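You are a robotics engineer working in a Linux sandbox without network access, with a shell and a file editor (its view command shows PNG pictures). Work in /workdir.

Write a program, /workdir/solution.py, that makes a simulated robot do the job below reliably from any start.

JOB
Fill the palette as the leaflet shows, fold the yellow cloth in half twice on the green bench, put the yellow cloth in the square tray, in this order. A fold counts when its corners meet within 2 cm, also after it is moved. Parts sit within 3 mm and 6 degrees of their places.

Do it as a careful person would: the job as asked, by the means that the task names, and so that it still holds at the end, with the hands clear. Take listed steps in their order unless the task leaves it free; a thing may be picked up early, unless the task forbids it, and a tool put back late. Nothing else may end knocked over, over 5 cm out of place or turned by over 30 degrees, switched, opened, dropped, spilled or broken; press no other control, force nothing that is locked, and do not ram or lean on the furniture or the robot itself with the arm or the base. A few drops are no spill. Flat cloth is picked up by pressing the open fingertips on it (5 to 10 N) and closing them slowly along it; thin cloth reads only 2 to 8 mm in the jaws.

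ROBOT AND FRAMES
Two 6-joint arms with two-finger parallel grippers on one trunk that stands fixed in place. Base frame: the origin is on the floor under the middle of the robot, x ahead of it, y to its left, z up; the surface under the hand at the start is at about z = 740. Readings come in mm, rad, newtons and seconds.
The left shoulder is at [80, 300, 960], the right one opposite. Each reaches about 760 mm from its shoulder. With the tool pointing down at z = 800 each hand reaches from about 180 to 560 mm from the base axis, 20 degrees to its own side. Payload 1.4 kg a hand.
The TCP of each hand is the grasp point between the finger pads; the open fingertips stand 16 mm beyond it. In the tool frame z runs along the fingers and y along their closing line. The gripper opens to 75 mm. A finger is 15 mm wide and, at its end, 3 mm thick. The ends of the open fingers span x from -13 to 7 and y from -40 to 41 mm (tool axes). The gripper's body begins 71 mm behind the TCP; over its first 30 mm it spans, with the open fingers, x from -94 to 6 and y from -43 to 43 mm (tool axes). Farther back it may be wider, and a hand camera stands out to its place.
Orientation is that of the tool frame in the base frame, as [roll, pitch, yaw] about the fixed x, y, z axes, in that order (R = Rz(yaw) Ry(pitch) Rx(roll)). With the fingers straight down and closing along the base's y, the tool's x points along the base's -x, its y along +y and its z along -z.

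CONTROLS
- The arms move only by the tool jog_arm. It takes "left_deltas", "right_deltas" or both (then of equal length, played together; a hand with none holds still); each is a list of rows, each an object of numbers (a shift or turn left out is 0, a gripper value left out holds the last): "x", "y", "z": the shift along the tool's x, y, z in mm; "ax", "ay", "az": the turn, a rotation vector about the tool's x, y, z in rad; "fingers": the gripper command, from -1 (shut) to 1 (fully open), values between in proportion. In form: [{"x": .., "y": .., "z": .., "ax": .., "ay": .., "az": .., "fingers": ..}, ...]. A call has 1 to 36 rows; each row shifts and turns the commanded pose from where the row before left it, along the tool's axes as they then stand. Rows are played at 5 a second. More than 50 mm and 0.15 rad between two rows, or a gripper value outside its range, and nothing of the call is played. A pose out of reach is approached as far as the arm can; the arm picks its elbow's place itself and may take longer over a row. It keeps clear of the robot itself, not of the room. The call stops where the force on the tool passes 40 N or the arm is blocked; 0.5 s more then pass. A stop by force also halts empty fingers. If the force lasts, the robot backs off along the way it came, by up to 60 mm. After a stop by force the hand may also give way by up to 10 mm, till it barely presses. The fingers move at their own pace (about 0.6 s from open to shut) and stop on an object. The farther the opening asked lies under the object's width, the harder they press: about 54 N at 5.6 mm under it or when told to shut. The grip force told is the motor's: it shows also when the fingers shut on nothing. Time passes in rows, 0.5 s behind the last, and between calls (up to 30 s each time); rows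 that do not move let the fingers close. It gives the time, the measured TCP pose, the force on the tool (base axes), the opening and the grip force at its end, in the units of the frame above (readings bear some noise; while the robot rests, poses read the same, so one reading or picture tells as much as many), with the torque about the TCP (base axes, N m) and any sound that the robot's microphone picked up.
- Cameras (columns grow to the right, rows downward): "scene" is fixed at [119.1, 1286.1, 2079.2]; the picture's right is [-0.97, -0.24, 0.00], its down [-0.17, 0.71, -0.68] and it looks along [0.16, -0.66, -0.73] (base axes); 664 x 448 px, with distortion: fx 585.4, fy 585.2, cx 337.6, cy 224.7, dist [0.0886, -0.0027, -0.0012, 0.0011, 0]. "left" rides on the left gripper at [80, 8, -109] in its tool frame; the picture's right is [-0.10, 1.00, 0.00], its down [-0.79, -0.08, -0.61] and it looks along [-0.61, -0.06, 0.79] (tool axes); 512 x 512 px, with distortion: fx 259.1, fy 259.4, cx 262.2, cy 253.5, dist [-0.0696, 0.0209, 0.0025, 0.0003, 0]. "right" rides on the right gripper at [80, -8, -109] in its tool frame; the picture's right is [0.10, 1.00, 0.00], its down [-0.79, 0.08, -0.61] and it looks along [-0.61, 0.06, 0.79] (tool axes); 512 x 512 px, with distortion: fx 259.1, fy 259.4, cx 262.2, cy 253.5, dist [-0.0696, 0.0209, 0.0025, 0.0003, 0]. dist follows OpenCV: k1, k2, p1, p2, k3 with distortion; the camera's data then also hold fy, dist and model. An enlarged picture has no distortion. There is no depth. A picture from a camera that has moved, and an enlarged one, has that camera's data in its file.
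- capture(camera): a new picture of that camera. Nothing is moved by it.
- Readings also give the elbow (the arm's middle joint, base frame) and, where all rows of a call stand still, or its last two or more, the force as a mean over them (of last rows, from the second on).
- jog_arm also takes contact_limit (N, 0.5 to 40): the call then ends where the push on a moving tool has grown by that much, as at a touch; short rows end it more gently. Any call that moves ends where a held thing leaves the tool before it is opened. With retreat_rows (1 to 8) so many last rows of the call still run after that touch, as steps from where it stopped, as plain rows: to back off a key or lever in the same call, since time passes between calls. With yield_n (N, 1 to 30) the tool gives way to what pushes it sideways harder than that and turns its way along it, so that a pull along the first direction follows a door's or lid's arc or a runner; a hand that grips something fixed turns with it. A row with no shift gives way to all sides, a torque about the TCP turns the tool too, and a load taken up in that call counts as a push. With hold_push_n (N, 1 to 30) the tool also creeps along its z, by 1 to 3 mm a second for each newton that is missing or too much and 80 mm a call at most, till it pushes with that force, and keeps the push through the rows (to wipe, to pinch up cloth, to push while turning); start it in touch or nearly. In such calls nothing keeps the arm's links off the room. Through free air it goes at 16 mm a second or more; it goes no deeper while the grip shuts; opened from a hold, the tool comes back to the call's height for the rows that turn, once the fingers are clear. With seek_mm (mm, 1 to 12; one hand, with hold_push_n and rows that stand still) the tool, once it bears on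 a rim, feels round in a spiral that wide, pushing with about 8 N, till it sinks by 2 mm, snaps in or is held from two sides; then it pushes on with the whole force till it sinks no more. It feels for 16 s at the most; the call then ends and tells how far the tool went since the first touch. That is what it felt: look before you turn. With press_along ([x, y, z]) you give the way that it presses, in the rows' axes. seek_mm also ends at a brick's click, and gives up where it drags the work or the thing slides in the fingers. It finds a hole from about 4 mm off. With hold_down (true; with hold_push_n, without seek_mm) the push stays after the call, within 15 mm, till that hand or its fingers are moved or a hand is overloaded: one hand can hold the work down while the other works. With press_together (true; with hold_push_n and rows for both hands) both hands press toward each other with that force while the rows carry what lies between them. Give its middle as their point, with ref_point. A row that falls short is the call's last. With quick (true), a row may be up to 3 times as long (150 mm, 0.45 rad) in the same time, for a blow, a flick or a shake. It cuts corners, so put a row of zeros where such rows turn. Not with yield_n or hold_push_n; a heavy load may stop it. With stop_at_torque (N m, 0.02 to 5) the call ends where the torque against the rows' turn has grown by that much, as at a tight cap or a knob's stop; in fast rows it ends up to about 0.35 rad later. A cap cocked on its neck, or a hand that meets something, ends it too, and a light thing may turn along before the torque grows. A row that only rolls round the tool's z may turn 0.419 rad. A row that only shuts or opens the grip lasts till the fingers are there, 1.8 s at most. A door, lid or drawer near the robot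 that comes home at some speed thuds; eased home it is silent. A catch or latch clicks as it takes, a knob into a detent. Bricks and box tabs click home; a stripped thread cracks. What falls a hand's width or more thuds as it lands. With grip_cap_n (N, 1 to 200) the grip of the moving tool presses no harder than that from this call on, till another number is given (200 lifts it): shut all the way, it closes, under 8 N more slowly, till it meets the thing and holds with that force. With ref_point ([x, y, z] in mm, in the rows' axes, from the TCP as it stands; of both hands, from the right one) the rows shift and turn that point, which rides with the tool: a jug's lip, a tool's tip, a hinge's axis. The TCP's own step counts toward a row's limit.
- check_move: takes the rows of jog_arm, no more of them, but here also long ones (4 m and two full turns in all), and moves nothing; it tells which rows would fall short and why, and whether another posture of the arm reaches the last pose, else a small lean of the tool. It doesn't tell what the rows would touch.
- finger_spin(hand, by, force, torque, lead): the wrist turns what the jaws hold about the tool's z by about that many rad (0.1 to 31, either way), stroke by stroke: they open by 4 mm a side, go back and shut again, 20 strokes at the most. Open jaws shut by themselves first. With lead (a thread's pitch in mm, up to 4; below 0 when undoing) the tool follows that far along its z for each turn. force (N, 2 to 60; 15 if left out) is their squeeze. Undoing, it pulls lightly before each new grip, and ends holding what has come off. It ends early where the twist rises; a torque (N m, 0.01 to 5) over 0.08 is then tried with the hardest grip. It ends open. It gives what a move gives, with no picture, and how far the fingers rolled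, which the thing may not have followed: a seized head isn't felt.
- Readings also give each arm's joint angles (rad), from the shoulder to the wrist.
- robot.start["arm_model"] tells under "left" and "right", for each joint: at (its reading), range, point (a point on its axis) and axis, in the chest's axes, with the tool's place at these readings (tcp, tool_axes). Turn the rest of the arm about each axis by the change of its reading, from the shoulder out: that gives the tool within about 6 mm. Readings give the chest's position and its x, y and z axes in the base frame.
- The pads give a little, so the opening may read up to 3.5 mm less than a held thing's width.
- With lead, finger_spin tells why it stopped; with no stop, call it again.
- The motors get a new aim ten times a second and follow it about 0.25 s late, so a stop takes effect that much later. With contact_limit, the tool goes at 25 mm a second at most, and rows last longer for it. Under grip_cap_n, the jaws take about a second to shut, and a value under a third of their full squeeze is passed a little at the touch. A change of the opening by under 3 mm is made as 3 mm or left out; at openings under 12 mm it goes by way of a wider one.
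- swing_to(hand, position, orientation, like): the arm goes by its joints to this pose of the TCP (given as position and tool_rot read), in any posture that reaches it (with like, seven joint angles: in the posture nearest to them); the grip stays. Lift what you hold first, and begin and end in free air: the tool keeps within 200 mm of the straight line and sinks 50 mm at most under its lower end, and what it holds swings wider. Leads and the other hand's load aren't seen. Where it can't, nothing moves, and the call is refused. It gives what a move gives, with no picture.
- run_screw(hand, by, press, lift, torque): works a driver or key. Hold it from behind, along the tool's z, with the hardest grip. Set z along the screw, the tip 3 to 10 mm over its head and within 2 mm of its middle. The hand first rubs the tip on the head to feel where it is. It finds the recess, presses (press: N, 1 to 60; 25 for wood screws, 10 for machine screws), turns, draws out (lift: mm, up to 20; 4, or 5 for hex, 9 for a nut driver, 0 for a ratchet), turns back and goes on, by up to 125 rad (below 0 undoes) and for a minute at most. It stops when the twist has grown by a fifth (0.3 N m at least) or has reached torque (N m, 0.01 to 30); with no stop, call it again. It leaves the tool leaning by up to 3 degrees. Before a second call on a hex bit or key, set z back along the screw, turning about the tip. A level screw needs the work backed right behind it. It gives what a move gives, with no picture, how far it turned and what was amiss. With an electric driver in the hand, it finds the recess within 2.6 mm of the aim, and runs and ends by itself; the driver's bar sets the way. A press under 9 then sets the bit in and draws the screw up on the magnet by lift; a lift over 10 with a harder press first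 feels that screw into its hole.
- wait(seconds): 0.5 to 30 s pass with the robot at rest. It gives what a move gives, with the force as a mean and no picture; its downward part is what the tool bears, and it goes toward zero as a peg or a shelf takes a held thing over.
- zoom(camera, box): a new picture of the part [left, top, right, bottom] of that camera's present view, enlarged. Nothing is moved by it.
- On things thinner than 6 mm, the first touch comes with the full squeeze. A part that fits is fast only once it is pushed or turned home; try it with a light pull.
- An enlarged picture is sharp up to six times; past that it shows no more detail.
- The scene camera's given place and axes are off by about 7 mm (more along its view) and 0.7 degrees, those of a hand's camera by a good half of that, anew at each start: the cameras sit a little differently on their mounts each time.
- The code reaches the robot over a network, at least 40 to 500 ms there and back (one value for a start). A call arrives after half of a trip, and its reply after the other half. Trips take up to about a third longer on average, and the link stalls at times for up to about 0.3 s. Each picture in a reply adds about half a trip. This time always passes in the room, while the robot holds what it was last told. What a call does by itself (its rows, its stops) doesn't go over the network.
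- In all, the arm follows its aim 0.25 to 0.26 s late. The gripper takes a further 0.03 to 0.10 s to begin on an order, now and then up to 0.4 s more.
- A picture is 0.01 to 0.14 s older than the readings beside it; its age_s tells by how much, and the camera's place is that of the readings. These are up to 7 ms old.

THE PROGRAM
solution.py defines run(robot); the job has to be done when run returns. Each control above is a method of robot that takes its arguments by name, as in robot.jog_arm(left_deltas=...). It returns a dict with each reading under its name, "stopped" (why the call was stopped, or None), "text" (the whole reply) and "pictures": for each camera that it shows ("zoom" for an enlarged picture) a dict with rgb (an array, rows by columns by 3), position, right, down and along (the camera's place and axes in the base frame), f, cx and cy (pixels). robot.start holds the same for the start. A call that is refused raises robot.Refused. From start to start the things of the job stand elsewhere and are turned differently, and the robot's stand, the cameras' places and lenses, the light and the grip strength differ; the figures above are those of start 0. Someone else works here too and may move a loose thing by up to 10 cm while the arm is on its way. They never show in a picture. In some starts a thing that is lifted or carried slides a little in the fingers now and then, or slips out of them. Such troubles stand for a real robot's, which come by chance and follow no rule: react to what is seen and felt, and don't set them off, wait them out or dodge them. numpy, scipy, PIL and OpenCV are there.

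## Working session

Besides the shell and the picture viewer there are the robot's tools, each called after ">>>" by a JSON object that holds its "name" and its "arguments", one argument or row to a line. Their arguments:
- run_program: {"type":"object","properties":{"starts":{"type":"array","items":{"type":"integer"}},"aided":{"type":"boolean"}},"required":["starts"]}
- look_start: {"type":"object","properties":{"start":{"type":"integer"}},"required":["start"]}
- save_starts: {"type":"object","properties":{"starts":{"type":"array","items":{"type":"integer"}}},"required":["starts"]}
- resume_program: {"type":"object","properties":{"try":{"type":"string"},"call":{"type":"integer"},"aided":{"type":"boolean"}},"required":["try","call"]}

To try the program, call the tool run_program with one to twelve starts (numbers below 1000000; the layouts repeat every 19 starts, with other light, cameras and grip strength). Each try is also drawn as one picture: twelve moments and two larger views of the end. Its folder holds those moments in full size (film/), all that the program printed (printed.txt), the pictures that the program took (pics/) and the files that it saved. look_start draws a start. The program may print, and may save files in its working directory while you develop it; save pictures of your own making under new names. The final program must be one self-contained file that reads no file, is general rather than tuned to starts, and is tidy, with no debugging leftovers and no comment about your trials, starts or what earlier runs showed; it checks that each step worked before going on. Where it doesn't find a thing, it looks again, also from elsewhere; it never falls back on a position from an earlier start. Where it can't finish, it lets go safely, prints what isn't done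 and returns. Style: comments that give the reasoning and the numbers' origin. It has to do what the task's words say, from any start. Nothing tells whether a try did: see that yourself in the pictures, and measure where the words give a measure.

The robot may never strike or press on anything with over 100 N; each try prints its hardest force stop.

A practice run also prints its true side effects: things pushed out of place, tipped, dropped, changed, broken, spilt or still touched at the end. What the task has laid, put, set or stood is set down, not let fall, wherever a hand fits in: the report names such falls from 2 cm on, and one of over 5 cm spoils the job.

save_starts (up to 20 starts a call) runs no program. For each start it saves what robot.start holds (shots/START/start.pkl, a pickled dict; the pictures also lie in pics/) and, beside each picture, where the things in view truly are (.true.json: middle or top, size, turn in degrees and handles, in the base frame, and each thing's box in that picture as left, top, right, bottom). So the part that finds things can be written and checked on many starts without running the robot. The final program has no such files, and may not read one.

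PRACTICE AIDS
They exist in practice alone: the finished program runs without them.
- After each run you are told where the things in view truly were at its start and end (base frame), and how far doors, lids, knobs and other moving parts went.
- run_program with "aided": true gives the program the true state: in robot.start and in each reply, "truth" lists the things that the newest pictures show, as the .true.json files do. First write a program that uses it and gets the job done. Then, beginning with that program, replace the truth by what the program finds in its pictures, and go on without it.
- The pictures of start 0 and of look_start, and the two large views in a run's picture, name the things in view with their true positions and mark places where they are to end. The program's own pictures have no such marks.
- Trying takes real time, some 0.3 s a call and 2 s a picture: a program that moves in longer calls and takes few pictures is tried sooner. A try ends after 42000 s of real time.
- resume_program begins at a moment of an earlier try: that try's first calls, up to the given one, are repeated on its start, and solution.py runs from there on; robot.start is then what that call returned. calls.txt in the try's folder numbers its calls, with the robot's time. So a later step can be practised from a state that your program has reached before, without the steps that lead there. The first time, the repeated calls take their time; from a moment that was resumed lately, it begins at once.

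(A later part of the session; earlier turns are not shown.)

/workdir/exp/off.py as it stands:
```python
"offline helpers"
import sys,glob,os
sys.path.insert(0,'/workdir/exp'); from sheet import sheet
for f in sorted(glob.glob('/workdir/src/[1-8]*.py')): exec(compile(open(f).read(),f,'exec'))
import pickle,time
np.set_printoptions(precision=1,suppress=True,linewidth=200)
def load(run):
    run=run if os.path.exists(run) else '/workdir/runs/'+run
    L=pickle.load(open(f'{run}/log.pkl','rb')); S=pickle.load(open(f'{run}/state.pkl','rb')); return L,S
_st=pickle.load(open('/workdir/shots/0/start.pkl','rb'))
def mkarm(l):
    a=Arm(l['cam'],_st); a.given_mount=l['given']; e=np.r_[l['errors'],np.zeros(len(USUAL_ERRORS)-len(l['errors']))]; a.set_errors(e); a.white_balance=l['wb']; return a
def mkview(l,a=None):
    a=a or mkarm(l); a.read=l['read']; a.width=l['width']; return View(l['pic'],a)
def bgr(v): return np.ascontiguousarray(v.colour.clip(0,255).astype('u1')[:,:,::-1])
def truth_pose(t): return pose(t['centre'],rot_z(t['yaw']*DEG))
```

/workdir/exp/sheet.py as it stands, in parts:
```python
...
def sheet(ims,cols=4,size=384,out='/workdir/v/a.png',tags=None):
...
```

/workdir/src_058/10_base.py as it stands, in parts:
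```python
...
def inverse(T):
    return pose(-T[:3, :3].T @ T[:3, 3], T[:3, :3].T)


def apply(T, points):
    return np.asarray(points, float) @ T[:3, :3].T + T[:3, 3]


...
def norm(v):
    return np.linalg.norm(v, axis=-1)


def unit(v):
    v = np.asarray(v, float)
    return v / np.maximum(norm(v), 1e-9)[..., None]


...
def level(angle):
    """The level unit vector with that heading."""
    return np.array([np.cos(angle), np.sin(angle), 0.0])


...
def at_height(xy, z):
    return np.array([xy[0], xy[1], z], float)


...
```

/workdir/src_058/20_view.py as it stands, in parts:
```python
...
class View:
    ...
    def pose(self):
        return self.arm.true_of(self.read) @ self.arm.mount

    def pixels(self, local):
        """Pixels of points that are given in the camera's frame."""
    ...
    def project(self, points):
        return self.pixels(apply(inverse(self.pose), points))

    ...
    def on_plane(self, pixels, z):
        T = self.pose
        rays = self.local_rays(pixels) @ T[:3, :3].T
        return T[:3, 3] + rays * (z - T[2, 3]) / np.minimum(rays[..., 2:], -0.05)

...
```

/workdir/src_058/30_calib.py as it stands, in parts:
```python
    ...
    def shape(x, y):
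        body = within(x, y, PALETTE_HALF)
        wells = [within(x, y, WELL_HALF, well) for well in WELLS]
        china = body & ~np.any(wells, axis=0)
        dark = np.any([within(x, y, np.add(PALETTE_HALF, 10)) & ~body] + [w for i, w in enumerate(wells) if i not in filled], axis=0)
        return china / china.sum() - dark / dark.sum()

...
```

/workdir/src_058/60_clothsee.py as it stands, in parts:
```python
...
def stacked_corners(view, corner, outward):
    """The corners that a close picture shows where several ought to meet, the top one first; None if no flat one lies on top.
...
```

```bash
cd /workdir; sed -n 228,250p src/70_fold.py; cat src/60_clothsee.py
```

```text
        for arm in sorted(rig.arms, key=lambda arm: -tips_of(arm.pose)[2]):
            step_aside(rig, arm, 50)

    def span(self):
        return norm(tips_of(self.rig.left.pose) - tips_of(self.rig.right.pose))

    def offset(self):
        """How far the middle of the held edge lies to the left of the point midway between the hands."""
        return sum(arm.side * hold.aside for arm, hold in self.holds.items()) / 2

    def holding(self, arm, tips, along=0.0):
        """A hand's pose with the cloth between it and the other one; the held edge is square to the heading `along`."""
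        for more, out in EASINGS:
            T = on_tips(tips, rot_y(-out) @ hand_down(along - arm.side * np.pi / 2, max(self.holds[arm].lean, 0.1) + more))
            if self.bench.allows(arm, T, BENCH + 38, 0.05, 0) and extents(arm, T)[len(PARTINGS) // 2] + arm.side * self.line < -17:
                return T
        raise Disturbed("the cloth's place is out of reach")

    def carry(self, half, *stations, step=25, **options):
        """Both hands go through stations (x, height over the bench), `half` to each side of the line."""
        self.rig.move_both({arm: [self.holding(arm, np.array([x, self.line + arm.side * half, BENCH + up])) for x, up in stations]
                            for arm in self.rig.arms}, step=step, loaded=True, **options)
        if min(arm.width for arm in self.rig.arms) < 0.3:


# ------------------------------------------------------------------ seeing the cloth

SIDE = 308.0           # of the square cloth, measured on pictures of it spread out
CLOTH_TOP = BENCH + 1.5


class Tip:
    """A point of the cloth's outline in one picture, as it would lie if it were flat on the bench."""

    def __init__(self, view, one, other):
        """`one` and `other` are the outline's points on its two sides, from the tip outward."""
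        lines = []
        for side in (one[3:], other[3:]):
            middle = side.mean(0)
            along = np.linalg.svd(side - middle)[2][0]
            lines.append((middle, along * np.sign(along @ (side[-1] - side[0]))))
        (a, self.first), (b, self.second) = lines
        meet = a + self.first * np.linalg.lstsq(np.column_stack([self.first, -self.second]), b - a, rcond=None)[0][0]
        self.blunt = norm(meet - one[0])
        self.bent = max(np.std(np.cross(side - middle, along)[:, 2]) for side, (middle, along) in zip((one[3:], other[3:]), lines))
        self.point = meet if self.blunt < 3 else one[0]
        self.inward = unit(self.first + self.second)
        self.angle = np.arccos(np.clip(self.first @ self.second, -1, 1))
        self.view = view
        # A real corner that lies flat is square, straight to 0.25 mm and sharp to 1.5 mm; the end of a fold is rounder.
        self.doubt = (abs(self.angle - np.pi / 2) / (35 * DEG) + max(0, self.bent - 0.25) / 0.5 + max(0, self.blunt - 1.5) / 1.5)


def tips_in(view, reach=22):
    """The pointed parts of the cloth's outline, each judged by `reach` mm on both sides."""
    yellow = cv2.morphologyEx(materials(view)[2].astype(np.uint8), cv2.MORPH_OPEN, np.ones((2, 2), np.uint8))
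    clear = cv2.erode(view.clear_of_hand().astype(np.uint8), np.ones((5, 5), np.uint8), borderValue=0)
    tips = []
    for contour in cv2.findContours(yellow, cv2.RETR_EXTERNAL, cv2.CHAIN_APPROX_NONE)[0]:
        if cv2.contourArea(contour) < 1000:
            continue
        pixels = ndimage.gaussian_filter1d(contour[:, 0].astype(float), 1.0, axis=0, mode="wrap")
        points = view.on_plane(pixels, CLOTH_TOP)
        run = np.r_[0, np.cumsum(norm(np.diff(points, axis=0)))]
        steps = np.arange(0, run[-1], 1.0)
        free = np.interp(steps, run, sample(clear, pixels)) > 0.99
        points = np.column_stack([np.interp(steps, run, column) for column in points.T])
        sense = np.sign(np.cross(points, np.roll(points, -1, axis=0))[:, 2].sum())
        turn = 0
        for span in (reach // 3, reach):
            back, ahead = points - np.roll(points, span, axis=0), np.roll(points, -span, axis=0) - points
            turn = turn + sense * np.arctan2(np.cross(back, ahead)[:, 2], (back * ahead).sum(1)) / 2
        peaks = (turn == ndimage.maximum_filter1d(turn, reach, mode="wrap")) & (turn > 45 * DEG)
        for index in np.flatnonzero(peaks & ndimage.minimum_filter1d(free, reach + 1, mode="wrap")):
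            sides = [(index + way * np.arange(reach)) % len(points) for way in (-1, 1)]
            tips.append(Tip(view, *(points[side[free[side]]] for side in sides)))
    return tips


def crossing(sightings):
    """Where the rays (view, point on the bench) meet, and by how much they miss that place."""
    across = [np.eye(3) - np.outer(ray, ray) for ray in (unit(point - view.pose[:3, 3]) for view, point in sightings)]
    points = [point for _, point in sightings]
    lowest = 0.003 * np.outer(UP, UP)  # a lone ray ends on the bench
    meet = np.linalg.solve(sum(across) + lowest, sum(A @ point for A, point in zip(across, points)) + lowest @ points[0])
    return meet, max(norm(A @ (meet - point)) for A, point in zip(across, points))


class Corner:
    """Where the rays to some tips meet, and how doubtful it is that a real corner lies flat there."""

    def __init__(self, tips):
        self.point, self.miss = crossing([(tip.view, tip.point) for tip in tips])
        self.height = self.point[2] - CLOTH_TOP
        self.inward = unit(sum(tip.inward for tip in tips))
        lone = len({tip.view.arm for tip in tips}) == 1
        self.doubt = np.median([tip.doubt for tip in tips]) + max(0, self.height - 6) / 15 + 0.7 * lone
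        self.point[2] = BENCH


class End:
    """A place to take the cloth by: a `flat` corner, or else something pointed. Its merit tells how likely a corner is in it."""

    def __init__(self, point, inward, merit, flat=False, height=0.0):
        self.point, self.inward, self.merit, self.flat, self.height = point, inward, merit, flat, max(height, 0)


class Cloth:
    """The cloth as pictures from several places show it."""

    grid = Grid((100, -600), (800, 600), 2.0)

    def __init__(self, views):
        grid = self.grid
        yellow, other = np.zeros((2,) + grid.shape)
        for view in views:
            mask = ndimage.binary_fill_holes(materials(view)[2])
            yellow += view.from_above(mask, grid, CLOTH_TOP)
            other += view.from_above(view.clear_of_hand(4) & ~mask, grid, CLOTH_TOP)
        self.mask = ndimage.binary_fill_holes(largest_part(ndimage.binary_opening(yellow > other + 0.4, iterations=2)))
        self.points = grid.points(BENCH)[self.mask]
        self.area = len(self.points) * grid.cell ** 2
        if self.area < 4000:
            raise Disturbed("the cloth is nowhere to be seen")
        self.middle = self.points.mean(0)
        self.whole = (yellow + other)[ndimage.binary_dilation(self.mask, iterations=2)].min() > 0.3
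        to_cloth = depth_inside(~self.mask, grid.cell)
        tips = sorted((tip for view in views for tip in tips_in(view) if grid.sample(to_cloth, tip.point[None])[0] < 25), key=lambda tip: tip.doubt)
        self.corners = []
        while tips:
            same = [tips.pop(0)]
            for tip in sorted(tips, key=lambda tip: norm(tip.point - same[0].point)):
                joined = Corner(same + [tip])
                if all(tip.view is not each.view for each in same) and tip.inward @ same[0].inward > 0.6 and joined.miss < 5 and -12 < joined.height < 50:
                    same.append(tip)
                    tips.remove(tip)
            if all(norm(Corner(same).point - corner.point) > 12 for corner in self.corners):
                self.corners.append(Corner(same))

    def frame(self):
        """The corners of the smallest rectangle round the cloth: near right, far right, far left, near left."""
        box = np.array([at_height(xy, BENCH) for xy in cv2.boxPoints(cv2.minAreaRect(self.points[:, :2].astype(np.float32)))])
        return np.array(sorted(box, key=lambda corner: heading(corner - box.mean(0))))

    def axes(self):
        """The directions of the frame's sides: to the left, and away from the robot."""
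        frame = self.frame()
        way = unit(frame[2] + frame[3] - frame[0] - frame[1])
        return way, np.cross(way, UP)

    def lies_as(self, length, width):
        """Whether the outline fills a rectangle of about that size; the round of a fold adds some millimetres."""
        frame = self.frame()
        sides = np.sort(norm(frame[:2] - frame[1:3]))
        return np.abs(sides - [width + 5, length + 5]).max() < 25 and self.area > 0.8 * sides.prod()

    def corner_near(self, point, within):
        return min((corner for corner in self.corners if norm(corner.point - point) < within), key=lambda corner: corner.doubt, default=None)

    def ends(self):
        """Flat corners, the narrow lobes that the corners of a heap roll up into, and what else is pointed."""
        grid, places, ends = self.grid, self.grid.points(BENCH), []
        # A disc of 30 mm radius that is moved about in the outline gets within 13 mm of a square corner.
        core = depth_inside(self.mask, grid.cell) > 30
        beyond = (depth_inside(~core, grid.cell) - 30) * self.mask
        labels, count = ndimage.label(beyond > 4)
        for cell in ndimage.maximum_position(beyond, labels, range(1, count + 1)):
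            if beyond[cell] > 15 and core.any():
                point = places[cell]
                last = places[(labels == labels[cell]) & (beyond > beyond[cell] - 15)].mean(0)
                inward = unit(min(places[core], key=lambda place: norm(place - last)) - last)
                ends.append(End(last + inward * ((point - last) @ inward), inward, min(beyond[cell], 45) / 30))
        for corner in self.corners:
            wedge = corner.point + 55 * np.array([level(heading(corner.inward) + turn) for turn in (-0.5, 0, 0.5)])
            flat = corner.doubt < 2 and grid.sample(self.mask, wedge).min() > 0.5
            merit = np.interp(corner.doubt, [0.6, 2, 6], [1.5, 0.6, 0.2]) if flat else np.interp(corner.doubt, [2, 6], [0.5, 0.2])
            rivals = [end for end in ends if norm(end.point - corner.point) < 35]
            if all(end.merit < merit for end in rivals):
                ends = [end for end in ends if end not in rivals] + [End(corner.point, corner.inward, merit, flat, corner.height)]
        return ends


def see_cloth(rig, middle):
    """Both hands look down on the cloth, on its near part and on its far part."""
    draw_back(rig)
    for _ in range(3):
        views = []
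        for x in np.clip(middle[0] + np.array([-105, 10]), [255, 300], [400, 470]):
            places = {arm: np.array([x, np.clip(middle[1], -130, 130) + arm.side * 150, 1000]) for arm in rig.arms}
            rig.move_both({arm: [leaning(arm, place, 0.0)] for arm, place in places.items()}, opening=JAW)
            views += [rig.look(arm, middle, 470) for arm in rig.arms]
        cloth = Cloth(views)
        if cloth.whole and norm(cloth.middle - middle) < 110:
            break
        middle = cloth.middle
    return cloth


def yellow_near(view, point, reach):
    """The places level with a point, and within a reach of it, at which a picture shows the nearest piece of cloth."""
    grid, z = Grid(point - reach, point + reach, 0.6), max(point[2], CLOTH_TOP)
    places = grid.points(z)
    distance = norm(places - point)
    yellow = ndimage.binary_opening(view.from_above(materials(view)[2], grid, z) > 0.5, iterations=2) & (distance < reach)
    labels, _ = ndimage.label(yellow)
    return places[yellow & (labels == labels.flat[np.where(yellow, distance, np.inf).argmin()])]


def outermost(view, point, outward, reach, band=np.inf):
    """The cloth's last point along a direction, near a point and within a band about the line through it; or None."""
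    places = yellow_near(view, point, reach)
    places = places[abs((places - point) @ np.cross(UP, outward)) < band]
    if len(places) < 50:
        return None
    along = places @ outward
    last = places[along > along.max() - 0.7].mean(0)
    return last if norm(last - point) < reach - 4 else None


def rims_in(view, yellow):
    """Mask of the thin lines and sharp steps in the cloth; stains and shadows are softer or shorter."""
    bright = view.colour[..., :2].sum(2)
    bright = bright / np.sqrt(blur(bright, 6) + 20)  # grain grows with the root of the brightness
    x, y = np.mgrid[-9:10, -9:10]
    fine, soft = np.zeros((2,) + bright.shape)
    for angle in np.arange(12) * np.pi / 12:
        for lines, width in ((fine, 1.2), (soft, 3.0)):
            across, along = (x * np.cos(angle) + y * np.sin(angle)) / width, (y * np.cos(angle) - x * np.sin(angle)) / 3.5
            bell = np.exp(-(across ** 2 + along ** 2) / 2)
            kernel = bell * (across ** 2 - (bell * across ** 2).sum() / bell.sum()) / bell.sum()
            np.maximum(lines, abs(cv2.filter2D(bright, -1, kernel)), out=lines)
    labels, _ = ndimage.label(fine > 2 * np.median(fine[yellow]) + 0.3 * ndimage.maximum_filter(soft, 5), np.ones((3, 3)))
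    lengths = np.array([0] + [np.hypot(*[part.stop - part.start for part in box]) for box in ndimage.find_objects(labels)])
    return (lengths > 26)[labels]


def stacked_corners(view, corner, outward):
    """The corners that a close picture shows where several ought to meet, the top one first; None if no flat one lies on top.

    The top corner is the tip of the outermost wedge of cloth that no rim crosses. The others show in the outline.
    """
    tint = blur(view.colour[..., 0] - view.colour[..., 2], 0.8)  # the cloth tints the shadow beside it, but only faintly
    yellow = materials(view)[2] & (tint > 0.3 * ndimage.maximum_filter(tint, 9)) & (tint > 0.17 * ndimage.maximum_filter(tint, 45))
    yellow = ndimage.binary_fill_holes(largest_part(ndimage.binary_opening(yellow, iterations=2)))
    if not yellow.any():
        return None
    grid, z = Grid(corner - 100, corner + 100, 0.5), CLOTH_TOP + 4
    places = grid.points(z)
    cloth, hidden = view.from_above(yellow, grid, z) > 0.5, view.from_above(view.clear_of_hand(4), grid, z) < 0.5
    smooth = cloth & (view.from_above(rims_in(view, yellow), grid, z) < 0.3)
    wedge = np.zeros((281, 281), np.float32)
    cv2.fillConvexPoly(wedge, np.int32([140.5 - cells * level(heading(outward) + turn)[:2] for cells, turn in ((0, 0), (124, -0.42), (124, 0.42))]), 1)
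    fits = smooth & (cv2.filter2D((~smooth & ~hidden).astype(np.float32), -1, wedge) < 2.5)
    if not fits.any():
        return None
    columns, rows = max(cv2.findContours(cloth.astype(np.uint8), cv2.RETR_EXTERNAL, cv2.CHAIN_APPROX_NONE)[0], key=len)[:, 0].T
    outline, share = places[rows, columns], blur(cloth, 5)[rows, columns]
    seen = ~ndimage.binary_dilation(hidden, iterations=8)[rows, columns] & (norm(outline - corner) < 55)
    if not seen.any():
        return None
    # Cloth fills half of the ring round a point of a straight edge, a quarter of that round a corner.
    sharp = seen & (share == ndimage.minimum_filter1d(share, 25, mode="wrap")) & (share < 0.36)
    top, last = (points[(points @ outward).argmax()] for points in (places[fits], outline[seen]))
    return np.vstack([top + outward * 1.5, last, outline[sharp]])
```

```bash
cd /workdir; for s in 10 14 19 2 21 25 28 38 44 47 6 9; do echo "== $s"; head -4 runs/059_start$s/story.txt | cut -c1-200; done; cat exp/showtag.py; cat exp/v5.py
```

```text
== 10
pans(t0,r0,tr0) pans(t60,r78,tr0) s s F1 
 fold1 11,10,-14 | 11,16,28 F2 
 fold2 26,11,-12 | 7,6,-4 | 5,-6,1 = 30 
 iron 28,7,-4 | 3,4,0 | -1,-11,3 = 34 st[11/15|34] 
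== 14
pans(t0,r0,tr0) s s F1 
 fold1 3,8,3 | 1,9,2 F2 
 fold2 1,7,3 | 7,6,8 | 11,-5,10 = 17 
 iron 1,7,3 | 6,7,7 | 9,0,7 = 11 st[15/12|11] 
== 19
pans(t0,r0,tr0) pans(t75,r96,tr0) s s F1 
 fold1 2,6,1 | 5,15,11 F2 
 fold2 2,5,1 | 2,12,0 | 7,12,16 = 21 
 iron 1,5,1 | -1,20,0 | 4,18,7 = 20 st[8/7|20] 
== 2
pans(t0,r0,tr0) s s F1 
 fold1 3,1,9 | -3,17,1 F2 
 fold2 1,1,2 | -2,1,4 | 13,-4,28 = 31 
 iron 1,1,1 | -4,7,1 | 4,2,14 = 16 st[15/13|16] 
== 21
pans(t0,r0,tr0) s s F1 
 fold1 9,0,7 | -1,8,2 F2 
 fold2 7,4,6 | 10,13,16 | 12,-12,26 = 31 
 iron 4,4,1 | -1,17,3 | 10,10,8 = 17 st[13/14|17] 
== 25
pans(t0,r0,tr0) pans(t55,r73,tr0) s ! s s F1 
 fold1 1,4,1 | 0,4,0 F2 
 fold2 -1,2,2 | 6,13,2 | -3,1,13 = 18 
 iron -1,2,2 | 1,13,2 | -9,1,7 = 16 st[16/16|16] 
== 28
pans(t0,r0,tr0) s s F1 
 fold1 5,6,3 | 4,6,2 F2 
 fold2 3,6,0 | 1,2,7 | -4,-7,9 = 17 
 iron 2,5,1 | -1,1,5 | -6,-6,5 = 14 st[14/14|14] 
== 38
pans(t0,r0,tr0) pans(t59,r80,tr0) s s F1 
 fold1 2,3,2 | 3,4,1 F2 
 fold2 0,3,2 | 3,12,8 | 5,2,14 = 15 
 iron 0,2,2 | 0,15,5 | 4,7,10 = 15 st[10/10|15] 
== 44
pans(t0,r0,tr0) pans(t53,r67,tr0) s s F1 
 fold1 -5,-16,0 | 5,22,13 F2 
 fold2 -4,-15,0 | -2,-6,7 | -2,-7,19 = 20 
 iron -4,-21,0 | -1,-5,4 | -4,-5,12 = 21 st[11/2|21] 
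== 47
pans(t0,r0,tr0) s s F1 
 fold1 0,5,2 | 4,9,3 F2 
 fold2 -2,3,2 | 8,6,13 | 6,4,30 = 30 
 iron -1,2,1 | 18,26,-2 | 2,18,2 = 31 st[56/53|31] 
== 6
pans(t0,r0,tr0) pans(t59,r78,tr0) s s F1 
 fold1 -2,0,2 | 4,1,2 F2 
 fold2 -2,1,2 | 7,21,3 | 9,-2,8 = 23 
 iron -2,0,2 | 4,22,4 | 4,5,4 = 22 st[30/20|22] 
== 9
pans(t0,r0,tr0) s s F1 
 fold1 2,3,0 | -4,34,0 F2 
 fold2 1,6,1 | 5,-1,11 | 14,18,7 = 23 
 iron 1,5,0 | 5,-1,8 | 8,20,4 = 21 st[16/17|21] 
import sys,glob,pickle
sys.path.insert(0,'/workdir/exp'); from sheet import sheet
# showtag.py RUNNO "tag:slice,..." cols size starts
ims=[];tags=[]
for s in sys.argv[5].split(','):
    L=pickle.load(open(f'/workdir/runs/{int(sys.argv[1]):03d}_start{s}/log.pkl','rb'))
    for part in sys.argv[2].split(';'):
        tag,ids=part.split('=')
        have=[i for i,l in enumerate(L) if l['tag']==tag]
        for k in eval(ids):
            if -len(have)<=k<len(have): i=have[k]; ims.append(L[i]['pic']['rgb'][:,:,::-1]); tags.append(f"s{s} {i} {L[i]['cam'][0]} {tag}")
sheet(ims,int(sys.argv[3]),int(sys.argv[4]),tags=tags)
"verifier on v/set: v5.py TAGS [first run]"
exec(open('/workdir/exp/off.py').read())
res={}
for f in sorted(glob.glob('/workdir/v/set/*.pkl')):
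    if int(os.path.basename(f)[:3])<int((sys.argv+[0])[2]): continue
    l=pickle.load(open(f,'rb')); t=l['tag']
    if t not in sys.argv[1].split(','): continue
    v=mkview(l); C=np.array(l['truth']['yellow cloth']['own_corners']); mid=v.on_plane(np.array([256.,256.]),745)
    C=C[np.argsort(norm(C-mid))[:2 if t=='check1' else 4]]; c=C.mean(0); m=np.array(l['truth']['yellow cloth']['centre']); outward=level(np.pi*0.75*np.sign(c[1]-m[1])); d=norm(C[:,None]-C).max()
    if d>80: continue
    P=stacked_corners(v,at_height(c,745),outward); ray=unit(c-v.pose[:3,3])
    w=lambda P:norm((P-np.outer(P@ray,ray))[:,None]-(P-np.outer(P@ray,ray))).max()
    res.setdefault((t,round(d),l['run'],l['cam']),[]).append('%d:%.0f'%(l['i'],99 if P is None else w(P)))
for k in sorted(res): print(k[0],k[1],k[2][:3]+'_'+k[2][9:],k[3][0],*res[k],end=' | ')
```

```bash
cd /workdir; python3 exp/showtag.py 059 "stack=[-2,-1]" 4 450 10,19,44,38; cat exp/off.py; cat exp/vset.py; ls v/set | wc -l
```

```text
"offline helpers"
import sys,glob,os
sys.path.insert(0,'/workdir/exp'); from sheet import sheet
for f in sorted(glob.glob('/workdir/src/[1-8]*.py')): exec(compile(open(f).read(),f,'exec'))
import pickle,time
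np.set_printoptions(precision=1,suppress=True,linewidth=200)
def load(run):
    run=run if os.path.exists(run) else '/workdir/runs/'+run
    L=pickle.load(open(f'{run}/log.pkl','rb')); S=pickle.load(open(f'{run}/state.pkl','rb')); return L,S
_st=pickle.load(open('/workdir/shots/0/start.pkl','rb'))
def mkarm(l):
    a=Arm(l['cam'],_st); a.given_mount=l['given']; e=np.r_[l['errors'],np.zeros(len(USUAL_ERRORS)-len(l['errors']))]; a.set_errors(e); a.white_balance=l['wb']; return a
def mkview(l,a=None):
    a=a or mkarm(l); a.read=l['read']; a.width=l['width']; return View(l['pic'],a)
def bgr(v): return np.ascontiguousarray(v.colour.clip(0,255).astype('u1')[:,:,::-1])
def truth_pose(t): return pose(t['centre'],rot_z(t['yaw']*DEG))
"vset.py FIRSTRUN LASTRUN: appends the inspection pictures of runs to v/set/"
exec(open('/workdir/exp/off.py').read())
os.makedirs('/workdir/v/set',exist_ok=True); n=0
class Jpg:
    def __init__(s,a): s.b=cv2.imencode('.jpg',np.ascontiguousarray(a),[cv2.IMWRITE_JPEG_QUALITY,98,cv2.IMWRITE_JPEG_SAMPLING_FACTOR,cv2.IMWRITE_JPEG_SAMPLING_FACTOR_444])[1]
    def __reduce__(s): return cv2.imdecode,(s.b,1)
for d in sorted(glob.glob('/workdir/runs/0[4-9][0-9]_start*')):
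    if not int(sys.argv[1])<=int(os.path.basename(d)[:3])<=int(sys.argv[2]) or not os.path.exists(d+'/log.pkl'): continue
    try: L=pickle.load(open(d+'/log.pkl','rb'))
    except Exception as e: continue
    for i,l in enumerate(L):
        if l['tag'].rstrip('0123456789_') in('check','stack','intray') and l['cam']!='scene' and l['pic']['f']>500:
            l=dict(l,run=os.path.basename(d),i=i,truth={k:v for k,v in l['truth'].items() if k in('yellow cloth','square tray')}); l['pic']=dict(l['pic'],rgb=Jpg(l['pic']['rgb']))
            pickle.dump(l,open(f"/workdir/v/set/{l['run']}_{i:03d}.pkl",'wb')); n+=1
print(n)
403
```

View /workdir/v/a.png

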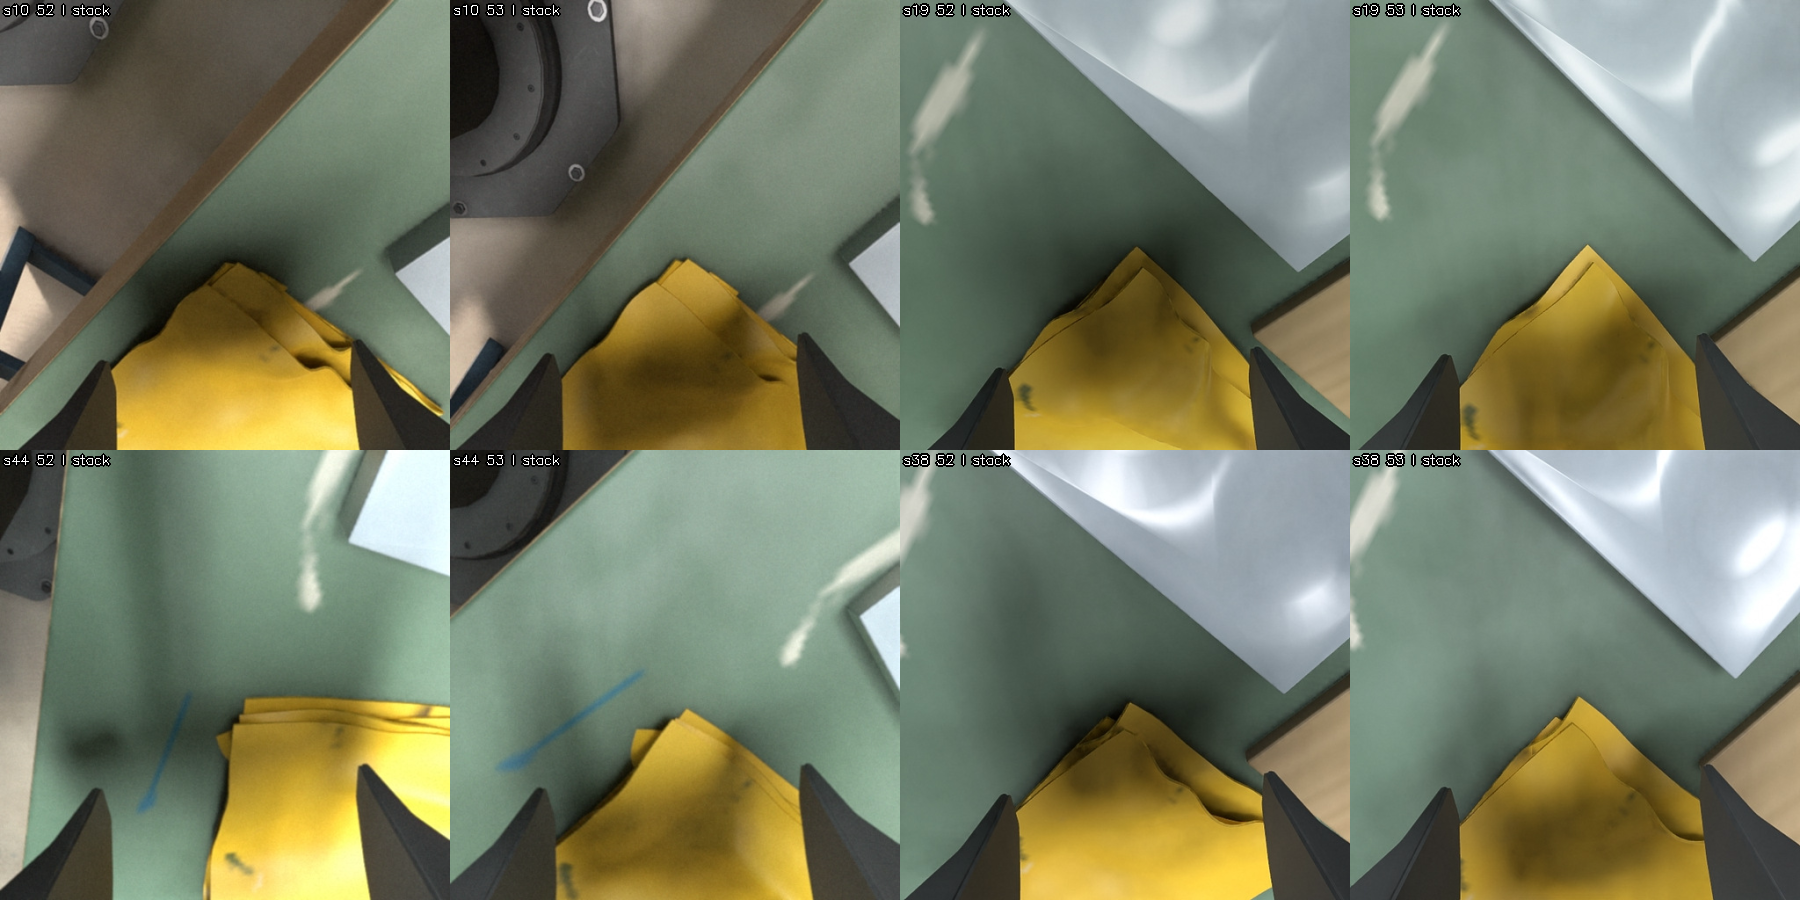

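```bash
cd /workdir; python3 exp/vset.py 59 59; time python3 exp/v5.py stack,intray 53
```

```text
24
stack 12 059_14 l 46:14 47:13 | stack 14 059_28 l 46:14 47:14 | stack 16 059_2 l 46:15 47:14 | stack 16 059_25 l 57:16 58:14 | stack 16 059_38 l 52:10 53:10 | stack 17 059_21 l 46:14 47:14 | stack 20 059_19 l 52:9 53:7 | stack 21 059_44 l 52:11 53:1 | stack 22 059_9 l 50:17 51:17 | stack 23 059_6 l 52:28 53:21 | stack 32 059_47 l 47:63 48:62 | stack 35 059_10 l 52:11 53:14 | 
real	0m11.015s
user	0m10.569s
sys	0m0.544s
```

```bash
cd /workdir; ls v/set | cut -c1-3 | uniq -c; python3 - <<'E'
import pickle,glob,collections
c=collections.Counter()
for f in glob.glob('/workdir/v/set/*.pkl'):
    l=pickle.load(open(f,'rb')); c[(l['run'][:3],l['tag'])]+=1
print(sorted(c.items()))
E
time python3 exp/v5.py stack,intray,stack0,stack1 0
```

```text
     56 044
      6 046
      2 047
     62 048
     81 049
     86 050
     94 051
     16 052
     24 059
[(('044', 'check1'), 52), (('044', 'stack'), 4), (('046', 'check1'), 4), (('046', 'stack'), 2), (('047', 'stack'), 2), (('048', 'check1'), 52), (('048', 'intray'), 6), (('048', 'stack'), 4), (('049', 'check1'), 48), (('049', 'intray'), 15), (('049', 'stack'), 18), (('050', 'check1'), 44), (('050', 'intray'), 18), (('050', 'stack'), 24), (('051', 'check1'), 58), (('051', 'intray'), 2), (('051', 'stack'), 34), (('052', 'stack'), 16), (('059', 'stack'), 24)]
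intray 19 048_4 r 52:16 53:47 54:18 | intray 21 048_19 r 51:20 52:20 53:18 | intray 21 049_9 r 51:21 52:22 53:25 | intray 29 049_25 r 51:28 52:30 53:30 | intray 30 049_14 r 52:19 53:51 54:37 | intray 37 050_19 r 58:33 59:34 60:35 | intray 42 049_7 r 66:79 67:64 68:64 | intray 42 050_6 r 56:38 57:38 58:37 | intray 43 049_4 r 74:70 75:99 76:84 | intray 47 051_14 l 59:1 60:12 | intray 49 050_21 r 56:70 57:13 58:13 | stack 12 059_14 l 46:14 47:13 | stack 13 050_10 l 45:12 46:11 | stack 14 059_28 l 46:14 47:14 | stack 15 051_28 l 44:7 45:8 46:7 47:8 | stack 16 050_9 l 43:15 44:6 | stack 16 052_47 l 38:7 39:6 | stack 16 059_2 l 46:15 47:14 | stack 16 059_25 l 57:16 58:14 | stack 16 059_38 l 52:10 53:10 | stack 17 050_9 l 45:16 46:15 | stack 17 059_21 l 46:14 47:14 | stack 18 050_6 l 43:24 44:34 | stack 19 050_10 l 43:48 44:46 | stack 20 049_25 l 43:20 44:17 | stack 20 050_6 l 45:7 46:6 | stack 20 059_19 l 52:9 53:7 | stack 21 051_2 l 46:20 47:20 | stack 21 059_44 l 52:11 53:1 | stack 22 051_2 l 48:15 49:21 | stack 22 059_9 l 50:17 51:17 | stack 23 050_19 l 45:57 46:57 | stack 23 059_6 l 52:28 53:21 | stack 24 048_4 l 44:12 45:3 | stack 24 050_19 l 47:33 48:23 | stack 25 049_9 l 43:27 44:18 | stack 25 051_21 l 42:51 43:22 44:44 45:21 | stack 28 048_19 l 43:26 44:25 | stack 31 051_25 l 44:38 45:31 | stack 31 051_9 l 46:26 47:28 | stack 32 052_9 l 38:22 39:23 | stack 32 059_47 l 47:63 48:62 | stack 33 050_21 l 43:19 44:17 | stack 34 046_6 l 26:54 27:56 | stack 34 050_21 l 45:17 46:16 | stack 34 051_9 l 44:28 45:68 | stack 35 050_28 l 45:56 46:38 | stack 35 059_10 l 52:11 53:14 | stack 36 050_28 l 47:7 48:6 | stack 36 051_25 l 42:38 43:54 | stack 37 051_10 l 52:30 53:31 | stack 38 049_4 l 66:76 67:72 | stack 38 051_10 l 50:28 51:22 | stack 41 049_14 l 44:68 45:68 | stack 43 049_7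 l 58:84 59:85 | stack 44 051_14 l 46:21 47:21 | stack 44 051_6 l 46:31 47:36 | stack 44 052_21 l 38:62 39:67 | stack 46 051_14 l 44:43 45:44 | stack 46 051_6 l 44:32 45:37 | stack 60 049_6 l 43:46 44:48 | stack 63 052_2 l 40:1 41:1 | stack 68 049_2 l 43:55 44:53 | 
real	1m2.939s
user	1m0.361s
sys	0m2.208s
```

```bash
cd /workdir; time python3 exp/vset.py 53 58;  time python3 exp/v5.py stack,intray 53
```

```text
419
intray 10 058_6 l 83:12 84:9 90:11 91:9 | intray 11 058_19 l 77:9 78:2 | intray 12 058_21 l 72:6 73:4 | intray 13 058_21 l 65:41 66:5 | intray 16 053_38 l 68:7 69:2 | intray 16 056_72 l 182:15 183:13 | intray 16 058_14 l 72:14 73:14 | intray 17 058_14 l 79:13 80:14 | intray 17 058_25 l 77:18 78:17 | intray 17 058_47 l 72:15 73:14 | intray 18 058_47 l 65:17 66:17 | intray 19 056_75 l 168:15 169:17 | intray 20 058_28 l 65:32 66:13 | intray 21 058_44 l 72:21 73:20 | intray 22 053_2 l 154:23 155:18 | intray 22 058_9 l 65:19 66:20 | intray 23 056_69 l 481:57 | intray 24 056_68 l 159:14 160:12 | intray 25 053_44 l 169:28 170:26 | intray 25 056_64 l 321:25 322:25 | intray 27 056_62 l 165:27 166:25 | intray 27 056_73 l 238:30 239:28 | intray 28 056_77 l 164:32 165:32 | intray 31 056_65 l 178:29 179:30 | intray 31 058_2 l 66:30 67:29 73:29 74:29 | intray 32 053_28 l 64:28 65:35 | intray 36 058_10 l 78:28 79:33 | intray 39 053_14 l 97:38 98:39 | intray 39 053_6 l 62:42 63:42 | intray 43 053_19 l 64:1 65:1 | intray 44 053_44 l 78:1 79:1 | intray 49 056_77 l 269:33 270:52 | intray 72 053_47 l 62:2 63:76 | stack 9 058_19 l 58:6 59:4 | stack 10 058_9 l 52:7 53:2 | stack 11 058_2 l 52:13 53:11 | stack 12 058_6 l 58:11 59:10 | stack 12 059_14 l 46:14 47:13 | stack 13 058_21 l 52:11 53:8 | stack 13 058_44 l 58:12 59:17 | stack 14 053_44 l 50:22 51:37 | stack 14 059_28 l 46:14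 47:14 | stack 15 053_6 l 40:8 41:10 | stack 16 053_38 l 40:32 41:12 | stack 16 053_47 l 40:29 41:15 | stack 16 056_72 l 169:15 170:12 | stack 16 059_2 l 46:15 47:14 | stack 16 059_25 l 57:16 58:14 | stack 16 059_38 l 52:10 53:10 | stack 17 059_21 l 46:14 47:14 | stack 18 058_10 l 58:9 59:17 | stack 19 053_21 l 40:56 41:41 | stack 19 058_47 l 52:17 53:4 | stack 20 053_19 l 40:19 41:19 42:20 43:18 | stack 20 059_19 l 52:9 53:7 | stack 21 053_21 l 42:48 43:36 | stack 21 056_64 l 134:28 135:27 | stack 21 056_65 l 165:17 166:19 424:28 425:33 | stack 21 059_44 l 52:11 53:1 | stack 22 053_2 l 42:14 43:13 | stack 22 056_62 l 146:30 147:19 | stack 22 056_69 l 468:19 469:16 | stack 22 059_9 l 50:17 51:17 | stack 23 053_28 l 40:29 41:27 | stack 23 053_9 l 40:23 41:25 42:24 43:23 | stack 23 056_73 l 225:26 226:19 | stack 23 058_25 l 58:23 59:23 | stack 23 059_6 l 52:28 53:21 | stack 24 053_28 l 42:27 43:25 | stack 24 056_69 l 201:69 202:88 | stack 24 058_14 l 53:13 54:14 | stack 24 058_28 l 52:18 53:20 | stack 25 053_44 l 141:25 142:17 | stack 25 056_68 l 146:20 147:19 | stack 25 056_75 l 155:16 156:16 | stack 25 056_77 l 151:24 152:22 | stack 26 056_64 l 223:52 224:29 | stack 27 053_2 l 130:25 131:26 | stack 28 053_2 l 40:60 41:59 132:26 133:27 | stack 30 053_44 l 139:29 140:20 | stack 31 056_64 l 302:27 303:27 | stack 32 056_77 l 256:28 257:25 | stack 32 059_47 l 47:63 48:62 | stack 33 053_14 l 69:33 70:30 | stack 33 056_73 l 153:39 154:27 | stack 35 059_10 l 52:11 53:14 | stack 44 053_28 l 150:41 151:27 | stack 74 053_10 l 55:22 56:16 | 
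real	0m11.761s
user	0m10.828s
sys	0m0.764s

real	1m23.506s
user	1m20.677s
sys	0m2.516s
```

```bash
cd /workdir; cat > exp/v6.py <<'E'
"v6.py run_start:i ... : shows verifier pictures with true corners (circles, by height) and found points (crosses)"
exec(open('/workdir/exp/off.py').read())
ims=[];tags=[]
for a in sys.argv[3:]:
    r,i=a.split(':'); r,s=r.split('_'); l=pickle.load(open(f'/workdir/v/set/{r}_start{s}_{int(i):03d}.pkl','rb')); t=l['tag']
    v=mkview(l); C=np.array(l['truth']['yellow cloth']['own_corners']); mid=v.on_plane(np.array([256.,256.]),745)
    C=C[np.argsort(norm(C-mid))[:2 if t=='check1' else 4]]; c=C.mean(0); m=np.array(l['truth']['yellow cloth']['centre']); outward=level(np.pi*0.75*np.sign(c[1]-m[1])); d=norm(C[:,None]-C).max()
    P=stacked_corners(v,at_height(c,745),outward); ray=unit(c-v.pose[:3,3])
    im=bgr(v); u=v.project(c) if hasattr(v,'project') else v.pixels(apply(inverse(v.pose),c))
    pr=lambda p:v.project(p) if hasattr(v,'project') else v.pixels(apply(inverse(v.pose),p))
    for k,p in enumerate(C[np.argsort(C[:,2])]): cv2.circle(im,tuple(int(x) for x in pr(p)),3,[(255,0,0),(255,255,0),(0,255,0),(0,0,255)][k],1)
    for k,p in enumerate([] if P is None else P): cv2.drawMarker(im,tuple(int(x) for x in pr(p)),(255,0,255) if k else (255,255,255),cv2.MARKER_TILTED_CROSS,6)
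    x,y=np.clip(u.astype(int),130,np.array(im.shape[1::-1])-130); ims.append(im[y-130:y+130,x-130:x+130]); tags.append(f'{a} {t} {d:.0f} z{np.ptp(C[:,2]):.0f}')
sheet(ims,int(sys.argv[1]),int(sys.argv[2]),tags=tags)
E
grep -n "def " src/20_view.py; python3 exp/v6.py 5 380 053_19:64 053_44:78 053_47:62 051_14:59 050_21:57 056_68:159 050_28:47 052_2:40 048_4:44 050_6:45 058_14:53 053_10:55 050_21:43 056_75:155 053_2:42 059_10:52 059_10:53 059_44:52 059_44:53 059_9:50
```

```text
17:    def __init__(self, picture, arm):
26:    def pose(self):
29:    def pixels(self, local):
39:    def project(self, points):
42:    def local_rays(self, pixels):
48:    def on_plane(self, pixels, z):
53:    def inside(self, pixels, margin=2):
56:    def silhouette(self, local, margin):
64:    def clear_of_hand(self, margin=1.5):
70:    def from_above(self, image, grid, z):
79:    def __init__(self, low, high, cell):
83:    def points(self, z):
87:    def place(self, cells):
91:    def cells(self, points):
94:    def sample(self, image, points):
98:def sample(image, pixels):
102:def blur(image, sigma):
106:def rectangle_edges(middle, half, z, spacing):
119:def find_edges(image, pixels, directions, reach):
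130:def fit_edges(view, image, T, points, normals, reaches, least_rise, usable=None, prior=None):
150:        def misses(change):
```

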